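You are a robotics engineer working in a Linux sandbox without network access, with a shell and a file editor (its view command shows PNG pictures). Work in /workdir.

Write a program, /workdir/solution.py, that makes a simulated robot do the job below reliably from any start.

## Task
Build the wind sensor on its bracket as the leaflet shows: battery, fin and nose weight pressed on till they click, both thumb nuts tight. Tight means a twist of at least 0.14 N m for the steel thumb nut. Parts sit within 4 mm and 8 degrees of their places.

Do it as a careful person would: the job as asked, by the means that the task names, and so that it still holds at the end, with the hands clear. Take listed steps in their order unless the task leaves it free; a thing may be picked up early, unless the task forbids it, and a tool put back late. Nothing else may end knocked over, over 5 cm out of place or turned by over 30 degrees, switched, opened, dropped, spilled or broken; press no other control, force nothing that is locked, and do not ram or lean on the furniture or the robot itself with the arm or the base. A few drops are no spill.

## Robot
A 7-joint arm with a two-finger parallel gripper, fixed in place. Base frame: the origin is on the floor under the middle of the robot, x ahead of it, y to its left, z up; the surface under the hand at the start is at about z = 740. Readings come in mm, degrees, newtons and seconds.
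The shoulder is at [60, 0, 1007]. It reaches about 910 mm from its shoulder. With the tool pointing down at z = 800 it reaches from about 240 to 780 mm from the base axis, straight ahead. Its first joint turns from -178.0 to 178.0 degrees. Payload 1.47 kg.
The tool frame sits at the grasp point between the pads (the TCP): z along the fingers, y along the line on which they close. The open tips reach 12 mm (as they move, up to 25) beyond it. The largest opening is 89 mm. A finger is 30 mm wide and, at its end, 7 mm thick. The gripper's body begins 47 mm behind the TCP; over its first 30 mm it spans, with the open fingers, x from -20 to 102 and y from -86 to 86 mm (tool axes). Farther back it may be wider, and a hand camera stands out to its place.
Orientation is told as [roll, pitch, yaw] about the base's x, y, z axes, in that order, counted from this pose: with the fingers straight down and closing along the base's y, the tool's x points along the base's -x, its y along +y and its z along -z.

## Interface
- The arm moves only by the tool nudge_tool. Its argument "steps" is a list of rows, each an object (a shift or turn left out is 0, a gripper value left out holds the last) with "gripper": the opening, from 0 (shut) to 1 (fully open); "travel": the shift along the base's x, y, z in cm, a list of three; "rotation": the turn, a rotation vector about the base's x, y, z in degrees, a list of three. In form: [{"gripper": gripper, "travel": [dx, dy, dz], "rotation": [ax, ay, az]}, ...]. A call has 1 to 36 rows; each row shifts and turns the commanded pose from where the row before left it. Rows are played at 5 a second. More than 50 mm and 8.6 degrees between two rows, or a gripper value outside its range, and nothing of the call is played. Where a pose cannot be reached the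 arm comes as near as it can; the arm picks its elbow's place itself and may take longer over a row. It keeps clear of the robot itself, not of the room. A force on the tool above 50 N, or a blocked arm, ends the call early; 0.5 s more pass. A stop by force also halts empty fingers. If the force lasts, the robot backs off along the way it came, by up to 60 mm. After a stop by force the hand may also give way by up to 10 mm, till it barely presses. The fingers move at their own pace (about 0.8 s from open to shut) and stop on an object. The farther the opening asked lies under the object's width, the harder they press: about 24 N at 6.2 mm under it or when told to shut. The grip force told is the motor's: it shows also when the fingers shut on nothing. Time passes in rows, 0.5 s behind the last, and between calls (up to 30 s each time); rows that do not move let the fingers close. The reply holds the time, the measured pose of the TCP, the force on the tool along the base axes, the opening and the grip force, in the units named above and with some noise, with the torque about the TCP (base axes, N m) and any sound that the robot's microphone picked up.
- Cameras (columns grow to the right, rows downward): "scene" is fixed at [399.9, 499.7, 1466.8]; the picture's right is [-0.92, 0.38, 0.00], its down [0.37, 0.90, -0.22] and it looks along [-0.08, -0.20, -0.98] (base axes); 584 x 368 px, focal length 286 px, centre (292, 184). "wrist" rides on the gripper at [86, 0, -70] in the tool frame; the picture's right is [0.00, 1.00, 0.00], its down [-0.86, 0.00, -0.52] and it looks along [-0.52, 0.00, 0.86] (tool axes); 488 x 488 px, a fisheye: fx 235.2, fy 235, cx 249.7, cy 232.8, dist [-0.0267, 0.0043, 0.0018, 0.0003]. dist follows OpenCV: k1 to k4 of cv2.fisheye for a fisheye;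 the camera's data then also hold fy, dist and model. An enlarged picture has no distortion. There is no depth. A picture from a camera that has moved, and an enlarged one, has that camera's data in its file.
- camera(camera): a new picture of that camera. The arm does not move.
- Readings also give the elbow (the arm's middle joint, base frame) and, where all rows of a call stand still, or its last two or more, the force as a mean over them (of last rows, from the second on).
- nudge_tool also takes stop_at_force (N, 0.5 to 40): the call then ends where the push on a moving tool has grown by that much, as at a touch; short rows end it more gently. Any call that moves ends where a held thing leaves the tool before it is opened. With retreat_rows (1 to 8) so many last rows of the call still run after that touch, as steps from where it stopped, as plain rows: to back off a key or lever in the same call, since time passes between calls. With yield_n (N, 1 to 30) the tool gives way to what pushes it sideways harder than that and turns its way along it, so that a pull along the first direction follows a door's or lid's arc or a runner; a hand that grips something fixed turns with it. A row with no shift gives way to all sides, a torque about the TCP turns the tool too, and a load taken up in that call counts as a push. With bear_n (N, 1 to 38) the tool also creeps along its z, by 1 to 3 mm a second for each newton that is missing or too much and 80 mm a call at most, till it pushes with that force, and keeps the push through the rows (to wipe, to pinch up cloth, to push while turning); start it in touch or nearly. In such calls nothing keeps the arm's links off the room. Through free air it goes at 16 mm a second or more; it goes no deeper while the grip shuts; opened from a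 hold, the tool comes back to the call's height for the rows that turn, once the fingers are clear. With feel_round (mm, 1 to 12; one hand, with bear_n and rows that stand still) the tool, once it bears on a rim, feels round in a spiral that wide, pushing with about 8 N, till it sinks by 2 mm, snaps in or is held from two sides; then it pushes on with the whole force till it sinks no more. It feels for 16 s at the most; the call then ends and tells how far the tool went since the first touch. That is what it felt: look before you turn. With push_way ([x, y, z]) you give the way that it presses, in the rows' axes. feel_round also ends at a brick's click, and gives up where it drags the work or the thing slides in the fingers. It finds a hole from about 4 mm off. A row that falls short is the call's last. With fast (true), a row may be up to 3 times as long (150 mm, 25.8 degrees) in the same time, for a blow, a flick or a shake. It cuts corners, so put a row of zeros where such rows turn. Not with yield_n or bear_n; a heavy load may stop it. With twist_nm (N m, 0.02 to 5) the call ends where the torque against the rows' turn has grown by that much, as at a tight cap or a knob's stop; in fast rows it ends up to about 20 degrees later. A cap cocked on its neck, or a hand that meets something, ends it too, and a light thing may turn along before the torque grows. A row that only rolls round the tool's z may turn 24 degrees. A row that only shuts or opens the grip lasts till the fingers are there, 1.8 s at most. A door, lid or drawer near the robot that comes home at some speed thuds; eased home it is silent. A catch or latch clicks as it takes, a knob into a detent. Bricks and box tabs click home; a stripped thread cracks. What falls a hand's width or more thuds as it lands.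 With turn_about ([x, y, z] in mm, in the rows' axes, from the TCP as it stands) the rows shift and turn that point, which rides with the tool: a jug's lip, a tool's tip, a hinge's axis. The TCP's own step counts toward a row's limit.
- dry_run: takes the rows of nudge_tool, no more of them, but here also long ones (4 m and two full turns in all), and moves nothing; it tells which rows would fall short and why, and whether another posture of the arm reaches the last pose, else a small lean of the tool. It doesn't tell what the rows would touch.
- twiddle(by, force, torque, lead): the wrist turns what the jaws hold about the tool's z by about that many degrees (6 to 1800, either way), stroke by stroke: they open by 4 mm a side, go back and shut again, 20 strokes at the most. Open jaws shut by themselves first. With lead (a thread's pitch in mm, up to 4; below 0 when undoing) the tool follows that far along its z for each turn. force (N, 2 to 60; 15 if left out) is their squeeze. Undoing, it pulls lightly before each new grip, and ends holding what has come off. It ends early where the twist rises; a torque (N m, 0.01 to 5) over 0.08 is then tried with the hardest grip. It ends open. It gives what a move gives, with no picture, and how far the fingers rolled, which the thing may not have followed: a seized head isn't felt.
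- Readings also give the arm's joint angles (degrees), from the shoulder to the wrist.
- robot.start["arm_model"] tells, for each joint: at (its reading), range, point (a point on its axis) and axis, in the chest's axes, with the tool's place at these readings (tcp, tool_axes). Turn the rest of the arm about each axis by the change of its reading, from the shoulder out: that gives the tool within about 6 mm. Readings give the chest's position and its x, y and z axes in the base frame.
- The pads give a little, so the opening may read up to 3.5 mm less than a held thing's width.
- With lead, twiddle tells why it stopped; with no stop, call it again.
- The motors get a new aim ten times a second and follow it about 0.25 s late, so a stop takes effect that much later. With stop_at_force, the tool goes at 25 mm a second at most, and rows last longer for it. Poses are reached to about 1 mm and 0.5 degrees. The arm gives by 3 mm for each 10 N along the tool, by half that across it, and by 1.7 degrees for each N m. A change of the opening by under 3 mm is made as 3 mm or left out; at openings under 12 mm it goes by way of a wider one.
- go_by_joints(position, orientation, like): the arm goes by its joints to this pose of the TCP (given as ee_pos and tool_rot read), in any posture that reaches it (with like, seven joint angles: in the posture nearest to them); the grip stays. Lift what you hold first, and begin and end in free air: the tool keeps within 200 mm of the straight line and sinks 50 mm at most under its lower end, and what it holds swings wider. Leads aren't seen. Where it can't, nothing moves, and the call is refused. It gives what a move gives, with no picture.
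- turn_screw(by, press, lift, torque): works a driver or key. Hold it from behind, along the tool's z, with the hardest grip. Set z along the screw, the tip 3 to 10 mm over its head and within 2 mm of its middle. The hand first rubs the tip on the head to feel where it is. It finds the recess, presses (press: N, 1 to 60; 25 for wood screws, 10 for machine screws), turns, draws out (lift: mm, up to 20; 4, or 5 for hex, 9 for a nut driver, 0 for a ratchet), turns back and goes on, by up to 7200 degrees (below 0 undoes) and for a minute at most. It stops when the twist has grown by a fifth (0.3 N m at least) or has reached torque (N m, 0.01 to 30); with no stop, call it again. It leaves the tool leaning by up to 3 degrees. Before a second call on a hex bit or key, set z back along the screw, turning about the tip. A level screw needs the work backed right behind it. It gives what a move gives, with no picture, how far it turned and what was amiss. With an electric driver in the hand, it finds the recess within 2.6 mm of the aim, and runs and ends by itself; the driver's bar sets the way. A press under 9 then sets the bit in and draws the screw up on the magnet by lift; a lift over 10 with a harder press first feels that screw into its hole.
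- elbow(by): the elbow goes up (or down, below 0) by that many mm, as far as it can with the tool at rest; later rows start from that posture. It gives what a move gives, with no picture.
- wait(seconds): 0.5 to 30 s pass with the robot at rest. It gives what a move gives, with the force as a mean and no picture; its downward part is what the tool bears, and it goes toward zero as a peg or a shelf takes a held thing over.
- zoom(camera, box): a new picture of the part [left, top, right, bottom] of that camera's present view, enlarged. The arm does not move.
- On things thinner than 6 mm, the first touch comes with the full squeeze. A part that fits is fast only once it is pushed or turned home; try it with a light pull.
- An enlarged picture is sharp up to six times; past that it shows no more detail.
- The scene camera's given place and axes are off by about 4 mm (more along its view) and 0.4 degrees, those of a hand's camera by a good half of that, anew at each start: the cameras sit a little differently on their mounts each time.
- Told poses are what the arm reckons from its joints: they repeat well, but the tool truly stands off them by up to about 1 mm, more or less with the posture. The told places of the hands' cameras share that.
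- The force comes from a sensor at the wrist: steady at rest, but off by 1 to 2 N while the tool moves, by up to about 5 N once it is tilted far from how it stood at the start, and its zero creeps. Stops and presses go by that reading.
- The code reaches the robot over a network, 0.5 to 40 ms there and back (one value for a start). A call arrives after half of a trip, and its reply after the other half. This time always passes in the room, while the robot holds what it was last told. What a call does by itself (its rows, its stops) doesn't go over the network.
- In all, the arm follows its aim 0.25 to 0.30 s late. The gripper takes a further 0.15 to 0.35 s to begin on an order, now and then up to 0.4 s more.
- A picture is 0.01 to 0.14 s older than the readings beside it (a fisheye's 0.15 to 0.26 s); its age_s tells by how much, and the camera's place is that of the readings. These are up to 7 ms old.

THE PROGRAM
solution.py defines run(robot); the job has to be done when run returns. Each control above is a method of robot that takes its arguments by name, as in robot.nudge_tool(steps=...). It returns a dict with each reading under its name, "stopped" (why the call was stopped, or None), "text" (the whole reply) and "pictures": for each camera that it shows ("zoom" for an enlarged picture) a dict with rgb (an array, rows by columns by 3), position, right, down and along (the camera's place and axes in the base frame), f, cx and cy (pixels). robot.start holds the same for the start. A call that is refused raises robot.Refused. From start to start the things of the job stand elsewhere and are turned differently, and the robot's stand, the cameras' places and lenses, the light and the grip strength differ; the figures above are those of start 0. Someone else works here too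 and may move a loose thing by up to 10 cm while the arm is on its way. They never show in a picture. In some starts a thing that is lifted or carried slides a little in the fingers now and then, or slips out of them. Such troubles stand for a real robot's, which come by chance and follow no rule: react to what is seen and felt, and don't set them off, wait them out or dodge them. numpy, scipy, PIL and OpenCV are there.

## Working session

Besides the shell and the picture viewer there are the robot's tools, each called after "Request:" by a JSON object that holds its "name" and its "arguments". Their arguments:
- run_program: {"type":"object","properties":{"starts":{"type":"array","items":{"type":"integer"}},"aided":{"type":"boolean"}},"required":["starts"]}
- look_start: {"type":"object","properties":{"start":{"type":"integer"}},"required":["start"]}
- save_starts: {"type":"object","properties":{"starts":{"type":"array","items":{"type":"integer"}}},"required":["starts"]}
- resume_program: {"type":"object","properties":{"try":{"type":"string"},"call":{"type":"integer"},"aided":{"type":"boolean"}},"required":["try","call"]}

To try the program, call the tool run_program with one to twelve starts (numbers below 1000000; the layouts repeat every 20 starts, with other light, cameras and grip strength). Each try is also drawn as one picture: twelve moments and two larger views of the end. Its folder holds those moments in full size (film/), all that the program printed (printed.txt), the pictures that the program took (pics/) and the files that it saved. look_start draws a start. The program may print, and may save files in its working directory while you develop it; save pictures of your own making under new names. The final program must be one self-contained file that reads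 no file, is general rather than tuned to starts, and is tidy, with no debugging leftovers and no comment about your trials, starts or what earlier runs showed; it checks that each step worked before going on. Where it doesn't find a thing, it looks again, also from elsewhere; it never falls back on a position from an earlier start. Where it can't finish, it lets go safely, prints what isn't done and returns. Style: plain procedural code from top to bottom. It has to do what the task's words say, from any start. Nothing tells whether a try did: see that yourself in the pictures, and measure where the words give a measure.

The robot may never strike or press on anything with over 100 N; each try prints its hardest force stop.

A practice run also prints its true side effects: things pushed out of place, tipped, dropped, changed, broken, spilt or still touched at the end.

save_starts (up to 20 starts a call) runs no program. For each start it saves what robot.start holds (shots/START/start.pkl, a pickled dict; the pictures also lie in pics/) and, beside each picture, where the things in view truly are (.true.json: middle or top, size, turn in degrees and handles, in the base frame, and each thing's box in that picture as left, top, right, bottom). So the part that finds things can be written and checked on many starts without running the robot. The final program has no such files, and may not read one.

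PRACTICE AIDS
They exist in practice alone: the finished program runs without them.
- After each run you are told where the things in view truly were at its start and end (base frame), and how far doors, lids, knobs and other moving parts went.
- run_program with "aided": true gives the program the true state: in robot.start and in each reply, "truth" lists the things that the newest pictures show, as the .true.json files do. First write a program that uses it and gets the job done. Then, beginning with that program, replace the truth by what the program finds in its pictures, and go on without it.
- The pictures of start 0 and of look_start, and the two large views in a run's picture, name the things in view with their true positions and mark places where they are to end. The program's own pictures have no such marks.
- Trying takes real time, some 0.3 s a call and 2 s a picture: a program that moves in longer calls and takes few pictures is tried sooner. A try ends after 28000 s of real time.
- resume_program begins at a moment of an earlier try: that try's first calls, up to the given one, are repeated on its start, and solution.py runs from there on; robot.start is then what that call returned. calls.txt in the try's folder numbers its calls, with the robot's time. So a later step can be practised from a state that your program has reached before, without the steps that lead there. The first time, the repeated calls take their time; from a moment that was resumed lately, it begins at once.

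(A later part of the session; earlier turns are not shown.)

```bash
cd /workdir/dev; export OMP_NUM_THREADS=1 OPENBLAS_NUM_THREADS=1; (timeout 560 python3 fake.py 'range(1,10)' > /tmp/f1.txt 2>&1 &  timeout 560 python3 fake.py 'range(10,20)' > /tmp/f2.txt 2>&1; wait); cat /tmp/f1.txt /tmp/f2.txt | sed -E 's/\|(battery|bearing [12]|hub|nut [12]|vane|nose) [0-4] [0-9] 0//g; s/\|swing hub -?[0-9]+ (cup [123]|hub) [0-5]//g; s/\|cup [123] [0-4] [0-9] -?[0-9]+//g' | cut -c1-420
```

```text
1 57s aside cup 2 0 0 [241 468 747]|aside nut 2 6 3 [ 520 -290  740]|aside nose 4 4 [ 560 -189  740]|>>|battery 5 2 0|cup 3 5 3 -165|aside cup 1 6 5 [320 416 747]|fin 0 0 0
2 41s >>|aside nut 1 5 5 [389 373 740]|fin 0 0 0
3 43s aside nut 2 9 2 [555  85 740]|TROUBLE no free way for the hand|aside nut 2 9 2 [555  85 740]|TROUBLE no free way for the hand|aside nut 2 9 2 [555  85 740]|TROUBLE no free way for the hand|aside nut 2 9 2 [555  85 740]|TROUBLE no free way for the hand|aside nut 2 9 2 [555  85 740]|TROUBLE no free way for the hand|FAILED
4 38s aside cup 2 5 4 [ 357 -360  747]|>>|fin 1 0 0
5 68s >>|bearing 2 6 3 0 [ 30 -52   0]|fin 27 18 0|TROUBLE no free way for the hand|fin 27 18 0|TROUBLE no free way for the hand|fin 27 18 0|TROUBLE no free way for the hand|fin 27 18 0|TROUBLE no free way for the hand|fin 27 18 0|TROUBLE no free way for the hand|FAILED
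6 61s >>|bearing 2 7 5 0 [15  0  0]|aside nut 1 2 2 [495 162 740]|aside nut 2 2 2 [ 521 -191  740]|fin 0 0 0
7 75s aside cup 1 3 3 [504   4 747]|>>|aside nut 2 6 3 [556  62 740]|fin 12 10 0
8 49s aside cup 2 10 6 [511 294 747]|aside cup 3 0 0 [560  57 747]|>>|nose 5 5 0|fin 12 10 0|FAILED
10 60s aside cup 2 2 1 [590  71 747]|aside nose 1 0 [675 125 740]|>>|TROUBLE no free way for the hand|aside nose 0 0 [555  85 740]|TROUBLE there is no way to take the nut 2|TROUBLE there is no way to take the nut 2|TROUBLE there is no way to take the nut 2|TROUBLE there is no way to take the nut 2|TROUBLE there is no way to take the nut 2|FAILED
11 64s aside cup 2 0 0 [485 329 747]|aside cup 3 7 4 [382 369 747]|>>|hub 9 8 0|fin 5 4 0
12 41s aside cup 3 1 1 [438 276 747]|aside nut 2 0 0 [ 460 -210  740]|>>|fin 4 4 0
13 68s aside nut 2 1 0 [516  62 740]|>>|battery 5 0 0|nose 9 6 0|fin 30 25 0
14 53s aside cup 3 8 4 [214 490 747]|>>|cup 2 10 5 0|fin 17 12 -90|swing vane -90 vane 1|swing vane 90 vane 1
15 62s aside nose 5 4 [150 492 740]|>>|cup 2 6 1 0|fin 14 10 0
16 41s aside cup 1 3 2 [ 16 534 747]|>>|fin 0 0 60|swing vane 60 vane 0|swing vane -60 vane 2
17 55s aside cup 3 2 1 [530 -25 747]|aside nose 4 2 [ 639 -154  740]|>>|aside nut 1 5 2 [555  67 740]|fin 21 17 60|swing vane 60 vane 0|!jump|!jump|!jump|swing vane -60 vane 2
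18 66s >>|aside bearing 2 5 4 [ 357 -394  740]|vane 5 4 0 [ -8 -13   0]|nose 6 3 0|fin 15 12 0
```

```bash
cd /workdir/dev; ls -la; wc -l [a-m]_*.py dbg.py fake.py; cat build.sh
```

```text
total 428
drwxr-xr-x 2 agent agent  4096 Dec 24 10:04 .
drwxr-xr-x 8 agent agent  4096 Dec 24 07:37 ..
-rw-r--r-- 1 agent agent  6109 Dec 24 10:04 a_geom.py
-rw-r--r-- 1 agent agent  6612 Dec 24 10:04 b_models.py
-rw-r--r-- 1 agent agent  2912 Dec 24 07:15 base.py
-rw-r--r-- 1 agent agent  3362 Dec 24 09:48 br.pkl
-rwxr-xr-x 1 agent agent   184 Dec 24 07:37 build.sh
-rw-r--r-- 1 agent agent  9305 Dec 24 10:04 c_fit.py
-rw-r--r-- 1 agent agent   440 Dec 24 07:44 cal0.pkl
-rw-r--r-- 1 agent agent 14067 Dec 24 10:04 d_arm.py
-rw-r--r-- 1 agent agent  4031 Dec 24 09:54 dbg.py
-rw-r--r-- 1 agent agent  6321 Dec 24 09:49 dv.py
-rw-r--r-- 1 agent agent  1632 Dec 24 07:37 e1.py
-rw-r--r-- 1 agent agent   553 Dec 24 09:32 e10.py
-rw-r--r-- 1 agent agent  1565 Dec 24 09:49 e11.py
-rw-r--r-- 1 agent agent  1480 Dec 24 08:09 e2.py
-rw-r--r-- 1 agent agent  3420 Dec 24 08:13 e3.py
-rw-r--r-- 1 agent agent  4522 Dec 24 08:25 e4.py
-rw-r--r-- 1 agent agent  3583 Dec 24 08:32 e5.py
-rw-r--r-- 1 agent agent   859 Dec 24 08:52 e6.py
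-rw-r--r-- 1 agent agent  1406 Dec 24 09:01 e7.py
-rw-r--r-- 1 agent agent   712 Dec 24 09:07 e8.py
-rw-r--r-- 1 agent agent  2216 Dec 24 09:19 e9.py
-rw-r--r-- 1 agent agent  3733 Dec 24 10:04 e_hand.py
-rw-r--r-- 1 agent agent  9333 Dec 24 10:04 f_find.py
-rw-r--r-- 1 agent agent  2516 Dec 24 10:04 fake.py
-rw-r--r-- 1 agent agent  7657 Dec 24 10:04 g_plan.py
-rw-r--r-- 1 agent agent  1407 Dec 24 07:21 gr.py
-rw-r--r-- 1 agent agent 16990 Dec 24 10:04 h_job.py
-rw-r--r-- 1 agent agent  1911 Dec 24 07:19 lay.py
-rw-r--r-- 1 agent agent  3362 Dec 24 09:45 leaf.pkl
-rw-r--r-- 1 agent agent   435 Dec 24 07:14 mont.py
-rw-r--r-- 1 agent agent 97607 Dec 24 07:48 obs7.pkl
-rw-r--r-- 1 agent agent  2112 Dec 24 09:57 off.py
-rw-r--r-- 1 agent agent  5805 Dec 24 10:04 old_e_hand.txt
-rw-r--r-- 1 agent agent  1797 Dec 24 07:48 p7.pkl
-rw-r--r-- 1 agent agent  2143 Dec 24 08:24 pf.py
-rw-r--r-- 1 agent agent   953 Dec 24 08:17 sv.py
-rw-r--r-- 1 agent agent   408 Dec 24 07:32 t1.py
-rw-r--r-- 1 agent agent   451 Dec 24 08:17 t10.py
-rw-r--r-- 1 agent agent  3175 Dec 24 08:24 t11.py
-rw-r--r-- 1 agent agent  1437 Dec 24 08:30 t12.py
-rw-r--r-- 1 agent agent   870 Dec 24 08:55 t13.py
-rw-r--r-- 1 agent agent   437 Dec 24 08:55 t14.py
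-rw-r--r-- 1 agent agent  2027 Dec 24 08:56 t15.py
-rw-r--r-- 1 agent agent   573 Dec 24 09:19 t16.py
-rw-r--r-- 1 agent agent   737 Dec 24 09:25 t17.py
-rw-r--r-- 1 agent agent   305 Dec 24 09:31 t18.py
-rw-r--r-- 1 agent agent   865 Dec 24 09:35 t19.py
-rw-r--r-- 1 agent agent  1301 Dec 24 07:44 t2.py
-rw-r--r-- 1 agent agent   759 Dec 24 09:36 t20.py
-rw-r--r-- 1 agent agent   407 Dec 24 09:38 t21.py
-rw-r--r-- 1 agent agent  1670 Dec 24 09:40 t22.py
-rw-r--r-- 1 agent agent   796 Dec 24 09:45 t23.py
-rw-r--r-- 1 agent agent   817 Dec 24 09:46 t24.py
-rw-r--r-- 1 agent agent   559 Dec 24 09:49 t25.py
-rw-r--r-- 1 agent agent   557 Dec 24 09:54 t26.py
-rw-r--r-- 1 agent agent  1188 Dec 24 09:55 t27.py
-rw-r--r-- 1 agent agent  1465 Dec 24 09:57 t28.py
-rw-r--r-- 1 agent agent   839 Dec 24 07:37 t3.py
-rw-r--r-- 1 agent agent   185 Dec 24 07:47 t4.py
-rw-r--r-- 1 agent agent  1266 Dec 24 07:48 t5.py
-rw-r--r-- 1 agent agent   603 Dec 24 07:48 t6.py
-rw-r--r-- 1 agent agent  1431 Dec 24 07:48 t7.py
-rw-r--r-- 1 agent agent   881 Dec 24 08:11 t8.py
-rw-r--r-- 1 agent agent   431 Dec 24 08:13 t9.py
-rw-r--r-- 1 agent agent  1806 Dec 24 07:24 tri.py
  182 a_geom.py
  107 b_models.py
  176 c_fit.py
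  308 d_arm.py
  105 e_hand.py
  178 f_find.py
  147 g_plan.py
  383 h_job.py
   47 dbg.py
   40 fake.py
 1673 total
#!/bin/bash
cd /workdir/dev
for f in $(ls [a-m]_*.py) dbg.py "$@"; do grep -v '^from [a-m]_[a-z]* import \*' $f; echo; echo; done > ../solution.py
python3 -m py_compile ../solution.py
```

```bash
cd /workdir/dev; cat a_geom.py b_models.py
```

```text
"""Builds the wind sensor on its bracket, step by step as the leaflet shows.

Lengths are in mm and angles in degrees. A pose is a 4 x 4 matrix in the base frame.
Things are found by fitting edge models to the hand camera's pictures; every part is
measured again in the hand before it is fitted, and checked once it is in place.
"""
import functools
import itertools
from types import SimpleNamespace

import cv2
import numpy as np
from scipy import ndimage
from scipy.spatial.distance import cdist
from scipy.spatial.transform import Rotation

TABLE = 740.0
UP = np.array([0.0, 0.0, 1.0])


# ---------------------------------------------------------------- poses

def shift(x=0.0, y=0.0, z=0.0):
    T = np.eye(4)
    T[:3, 3] = x, y, z
    return T


def turn(x=0.0, y=0.0, z=0.0):
    """The pose that turns by this rotation vector."""
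    T = np.eye(4)
    T[:3, :3] = Rotation.from_rotvec([x, y, z], degrees=True).as_matrix()
    return T


def nudged(T, v):
    """T shifted by v[:3] and turned by v[3:], both in its own axes."""
    return T @ shift(*v[:3]) @ turn(*v[3:])


def inverse(T):
    return np.linalg.inv(T)


def apply(T, points):
    return np.asarray(points, float) @ T[:3, :3].T + T[:3, 3]


def rotvec(R):
    return Rotation.from_matrix(R[:3, :3]).as_rotvec(degrees=True)


def offset(A, B):
    """How B stands to A: shift and turn in A's axes."""
    D = inverse(A) @ B
    return np.r_[D[:3, 3], rotvec(D)]


def norm(v):
    return np.linalg.norm(v, axis=-1)


def unit(v):
    v = np.asarray(v, float)
    return v / (norm(v)[..., None] + 1e-12)


def wrap(angle, period=360.0):
    return (angle + period / 2) % period - period / 2


def heading(v):
    return np.degrees(np.arctan2(v[1], v[0]))


def yaw_of(T):
    return heading(T[:3, 0])


def lean_of(T):
    return np.degrees(np.arccos(np.clip(T[2, 2], -1, 1)))


def upright(point, yaw=0.0):
    return shift(*point) @ turn(z=yaw)


# ---------------------------------------------------------------- solids and edges

def box(x0, x1, y0, y1, z0, z1):
    """A solid is a box, cut down to a cylinder or a ball where round_in marks axes."""
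    return SimpleNamespace(lo=np.array([x0, y0, z0], float), hi=np.array([x1, y1, z1], float),
                           centre=np.zeros(3), round_in=np.zeros(3), radius=0.0)


def cylinder(radius, z0, z1, x=0.0):
    solid = box(x - radius, x + radius, -radius, radius, z0, z1)
    solid.centre, solid.round_in, solid.radius = np.array([x, 0.0, 0.0]), np.array([1.0, 1, 0]), radius
    return solid


def depth_in(solids, points):
    """How deep the points lie inside the solids (negative: their distance from them)."""
    best = np.full(points.shape[:-1], -np.inf)
    for s in solids:
        out = np.maximum(s.lo - points, points - s.hi)
        if s.radius:
            radial = norm((points - s.centre) * s.round_in) - s.radius
            out[..., 0] = radial
            if not s.round_in[2]:
                out[..., 1] = radial.clip(max=0)
        best = np.maximum(best, -norm(out.clip(min=0)) - out.max(-1).clip(max=0))
    return best


def hidden_by(solids, points, eye, slack=0.35):
    """Which points the solids hide from the eye."""
    ray = eye - points
    length = norm(ray)
    ray = unit(ray) + 1e-9
    hidden = np.zeros(len(points), bool)
    for s in solids:
        a, b = (s.lo + slack - points) / ray, (s.hi - slack - points) / ray
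        near, far = np.minimum(a, b).max(1), np.maximum(a, b).min(1)
        if s.radius:
            p, d = (points - s.centre) * s.round_in, ray * s.round_in
            dd, pd = (d * d).sum(1), (p * d).sum(1)
            root = np.sqrt((pd ** 2 - dd * ((p * p).sum(1) - (s.radius - slack) ** 2)).clip(min=0))
            near, far = np.maximum(near, (-pd - root) / dd), np.minimum(far, (-pd + root) / dd)
        hidden |= (far > near.clip(min=0) + 1e-6) & (near < length)
    return hidden


def line(a, b, step=1.5):
    """An edge is rows of a point and its tangent."""
    a, b = np.array(a, float), np.array(b, float)
    n = max(2, int(norm(b - a) / step))
    along = (np.arange(n)[:, None] + 0.5) / n
    return np.c_[a + (b - a) * along, np.tile(unit(b - a), (n, 1))]


def outline(corners, trim=0.0, step=1.5):
    corners = np.array(corners, float)
    pairs = zip(corners, np.roll(corners, -1, 0))
    return np.vstack([line(a + unit(b - a) * trim, b - unit(b - a) * trim, step) for a, b in pairs])


def rectangle(x0, x1, y0, y1, z, trim=0.5, step=1.5):
    return outline([(x0, y0, z), (x1, y0, z), (x1, y1, z), (x0, y1, z)], trim, step)


def uprights(x0, x1, y0, y1, z0, z1, step=1.5):
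    return np.vstack([line((x, y, z0), (x, y, z1), step) for x in (x0, x1) for y in (y0, y1)])


def box_edges(x0, x1, y0, y1, z0, z1, trim=1.0, step=1.5):
    return np.vstack([rectangle(x0, x1, y0, y1, z0, trim, step), rectangle(x0, x1, y0, y1, z1, trim, step),
                      uprights(x0, x1, y0, y1, z0 + trim, z1 - trim, step)])


def circle(radius, z, x=0.0, y=0.0):
    a = np.linspace(0, 2 * np.pi, int(12 + 3.2 * radius), endpoint=False)
    return np.c_[x + radius * np.cos(a), y + radius * np.sin(a), z + 0 * a, -np.sin(a), np.cos(a), 0 * a]


def moved_edge(T, edge):
    return np.c_[apply(T, edge[:, :3]), edge[:, 3:] @ T[:3, :3].T]


def silhouette(solid, eye):
    """The edge along which a round solid turns away from the eye."""
    to_eye = (eye - solid.centre) * solid.round_in
    ratio = min(solid.radius / (norm(to_eye) + 1e-9), 1.0)
    facing, spread = unit(to_eye), np.sqrt(1 - ratio ** 2)
    if solid.round_in[2]:
        u = unit(np.cross(facing, [1.0, 0.01, 0.02]))
        ring = np.eye(4)
        ring[:3] = np.c_[u, np.cross(facing, u), facing, solid.centre + facing * solid.radius * ratio]
        edge = moved_edge(ring, circle(solid.radius * spread, 0))
        return edge[((edge[:, :3] > solid.lo) & (edge[:, :3] < solid.hi - [0, 1, 0])).all(1)]
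    feet = [solid.centre + solid.radius * (facing * ratio + side * spread * np.cross(UP, facing)) for side in (-1, 1)]
    return np.vstack([line(f + UP * (solid.lo[2] + 1), f + UP * (solid.hi[2] - 1.5)) for f in feet])
from a_geom import *
# ---------------------------------------------------------------- the things

def skin(solids, step):
    """Points all over the surfaces of the solids."""
    points = []
    for s in solids:
        axes = [np.linspace(a, b, int(np.ceil((b - a) / step)) + 1) for a, b in zip(s.lo, s.hi)]
        grid = np.stack(np.meshgrid(*axes), -1).reshape(-1, 3)
        grid = grid[((grid == s.lo) | (grid == s.hi)).any(1)]
        if s.radius:
            out = (grid - s.centre) * s.round_in
            grid = grid - out * (1 - s.radius / (norm(out) + 1e-9)).clip(min=0)[:, None]
        points.append(grid)
    return np.vstack(points)


def thing(solids, edges, rounds=(), step=3.5, symmetry=360):
    """A model: its solids, its sharp edges, and the round solids whose silhouettes show."""
    return SimpleNamespace(solids=list(solids), edges=list(edges), rounds=list(rounds),
                           skin=skin(solids, step), symmetry=symmetry, rests=[np.eye(4)])


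def frame_of(x, y, hole_x, hole_y, z0, z1, at=0.0):
    """Four walls round a rectangular hole."""
    return [box(at - x, at + x, -y, -hole_y, z0, z1), box(at - x, at + x, hole_y, y, z0, z1),
            box(at - x, at - hole_x, -y, y, z0, z1), box(at + hole_x, at + x, -y, y, z0, z1)]


POSTS = [cylinder(19.95, 26, 55, -120), cylinder(19.95, 26, 89, 120),
         cylinder(2.87, 56, 105.5, -120), cylinder(2.87, 90, 139.5, 120)]
BRACKET = thing(
    [box(-48, 48, -35, 35, 0, 6), cylinder(14, 6, 26), box(-102, 102, -10, 10, 26, 42), box(-23, 23, -16, 16, 26, 42)]
    + frame_of(23.3, 16.3, 19.4, 12.4, 42, 55) + POSTS,
    [rectangle(-11.1, -6.9, -4.1, 4.1, 42.05, step=0.7), rectangle(6.9, 11.1, -4.1, 4.1, 42.05, step=0.7),
     circle(2, 105.8, -120), circle(2, 139.8, 120), circle(12.54, 55.9, -120), circle(12.54, 89.9, 120),
     circle(19.97, 54.3, -120), circle(19.97, 88.3, 120), rectangle(-19.5, 19.5, -12.5, 12.5, 56),
     rectangle(-23.3, 23.3, -16.3, 16.3, 54.5, 4), rectangle(-47.7, 47.7, -34.7, 34.7, 5.7, 9, 3),
     circle(20, 26, -120), circle(20, 26, 120)], POSTS)


def round_thing(steps, circles, symmetry=0):
    """A turned part: (radius, foot, top) of each step, and (radius, height) of each circular edge."""
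    solids = [cylinder(*step) for step in steps]
    return thing(solids, [circle(*c) for c in circles], solids, symmetry=symmetry)


BATTERY = thing([box(-18, 18, -11, 11, 0, 32)], [box_edges(-17.8, 17.8, -10.8, 10.8, 0.2, 31.9, 1.5)], symmetry=180)
BEARING = round_thing([(11, 0, 21.2)], [(8.92, 22.05), (5.6, 22.05), (3.33, 21), (10.97, 21.3), (11, 0.45)])
NUT = round_thing([(13.9, 4, 15)], [(12.92, 16), (3.92, 16), (3.3, 15.3), (13.7, 4)])
NUT.solids.append(cylinder(8, 0, 4))
NOSE = round_thing([(10, 0, 15.5)], [(8, 20.1), (10, 0.2)])
NOSE.solids.append(cylinder(7.5, 15.5, 21))

SOCKETS = [turn(z=angle) @ shift(18.4, 0, 14) for angle in (30, 150, 270)]
SOCKET_MOUTH = [rectangle(-6.23, 6.23, -6.23, 6.23, 0, step=1), rectangle(-5.2, 5.2, -5.2, 5.2, -1, step=1)]
HUB = round_thing([(27.95, 0, 13.2), (9, 14, 27.9)], [(27.94, 13.2), (27.94, 0), (8.98, 27.45), (3.8, 28), (9, 14)], 120)
HUB.edges += [moved_edge(socket, edge) for socket in SOCKETS for edge in SOCKET_MOUTH]

VANE_ROUNDS = [cylinder(9.9, 0, 28), cylinder(9.9, 0, 11.8, -51), cylinder(4, 12, 23, -51)]
VANE = thing(VANE_ROUNDS + [box(-42, 94, -5.8, 5.8, 0, 11.8), box(93.6, 128.7, -6.9, 6.9, 0, 15.3)],
             [circle(9.93, 27.8), circle(3.1, 27.7), circle(9.9, 11.8, -51), circle(2.8, 24.1, -51), circle(9.9, 0.2, -51),
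              rectangle(99, 124.7, -2.2, 2.2, 15.5, step=1), box_edges(93.6, 128.7, -6.9, 6.9, 0.2, 15.5, 2)]
             + [line((a, y, z), (b, y, z), 2.5) for y in (-5.8, 5.8) for z in (0.2, 11.8) for a, b in ((-42, -10), (10, 93))],
             VANE_ROUNDS)

FIN_OUTLINE = [(-18, 0), (18, 0), (30, 27), (30, 72), (12, 72)]
FIN = thing([box(-12, 12, -2, 2, -12, 0)] + [box(-18 + (z + 6) / 2.4, min(30, 18 + (z + 6) / 2.25), -2, 2, z, z + 12) for z in range(0, 72, 12)],
            [outline([(x, y, z) for x, z in FIN_OUTLINE], 1) for y in (-2, 2)])
FIN.rests = [shift(z=17)]
FIN_STAND = thing([box(-40, 40, -25, 25, 0, 17)], [rectangle(-39.8, 39.8, -24.8, 24.8, z, 5, 2.5) for z in (0.3, 16.8)], symmetry=180)

BOWL = box(31.65, 71.65, -2.84, 17.16, -13.15, 26.85)
BOWL.centre, BOWL.round_in, BOWL.radius = np.array([51.65, -2.84, 6.85]), np.ones(3), 19.82
RIM = shift(*BOWL.centre) @ turn(x=90)
CUP = thing([box(-5.9, 5.9, -5.9, 5.9, 0, 13.2), box(-5, 5, -5, 5, -10.8, 0), box(6, 33, -2.5, 2.5, 4, 9.8), BOWL],
            [box_edges(-5.76, 5.76, -5.83, 5.83, 0.1, 13.12, step=1), uprights(-5, 5, -5, 5, -8.5, -0.5, 1),
             rectangle(-3.8, 3.8, -3.8, 3.8, -10.87, step=1), rectangle(-5, 5, -5, 5, -9.7, step=1),
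             moved_edge(RIM, circle(20, 0)), moved_edge(RIM, circle(18.33, 0))]
            + [line((7, y, z), (31, y, z)) for y in (-2.5, 2.5) for z in (4, 9.8)], [BOWL])
CUP.rests = [shift(z=8) @ turn(y=-10.5) @ turn(x=-90) @ shift(-33, -5.5, -7)]
CUP_STAND = thing([box(-95, 95, -38, 38, 0, 5), box(-95, 95, -38, -8, 0, 20), box(-95, 95, -1, 5, 0, 24.5)],
                  [rectangle(-95, 95, -38, 38, 4.7, 5, 4), rectangle(-95, 95, -38, -8, 20, 5, 4), rectangle(-95, 95, -1, 5, 24.5, 1, 4)]
                  + [rectangle(x - 5.3, x + 5.3, -28.3, -17.7, 20) for x in (-64.7, -4.7, 55.3)], step=5)

ROTOR = thing([cylinder(91, 0, 41)], [], step=6)
SENSOR = thing([cylinder(91, 0, 1, -120), box(-120, 250, -20, 20, 0, 1)], [], step=15)

BOARD = shift(0, -96.5, 4.2) @ turn(x=60.2)
LEAFLET = thing([box(-210, 210, -96, 96, 0, 10)] + [box(-210, 210, -99 + 14.6 * k, 96, 0, 25.5 * (k + 1)) for k in range(10)],
                [moved_edge(BOARD, rectangle(-210.4, 210.4, 0, 293.6, 0, step=6))], step=20)


def tip_of(opening):
    """How far the fingertips reach beyond the TCP: they swing on links."""
    return np.sqrt(55.0 ** 2 - (opening / 2 - 9) ** 2) - 29.6


def hand_solids(opening):
    tip, half = tip_of(opening), opening / 2
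    solids = [box(-27, 27, -52, 52, -100, -47), box(-37, 37, -52, 52, -190, -100), box(70, 108, -17, 17, -100, -64),
              box(30, 80, -7, 7, -125, -85), box(-56, -30, -19, 19, -122, -81)]
    for x, y0, y1, z0, z1 in ((15, half, half + 6.5, tip - 40, tip), (8.5, half + 6, half + 13.5, tip - 42, tip - 9),
                              (15, half + 2, half + 19, tip - 53, tip - 39), (15, half / 2, half + 30, -60, tip - 52),
                              (8, half, 53 + 0.39 * opening, -90, -34 - 0.2 * opening)):
        solids += [box(-x, x, y0, y1, z0, z1), box(-x, x, -y1, -y0, z0, z1)]
    return solids
```

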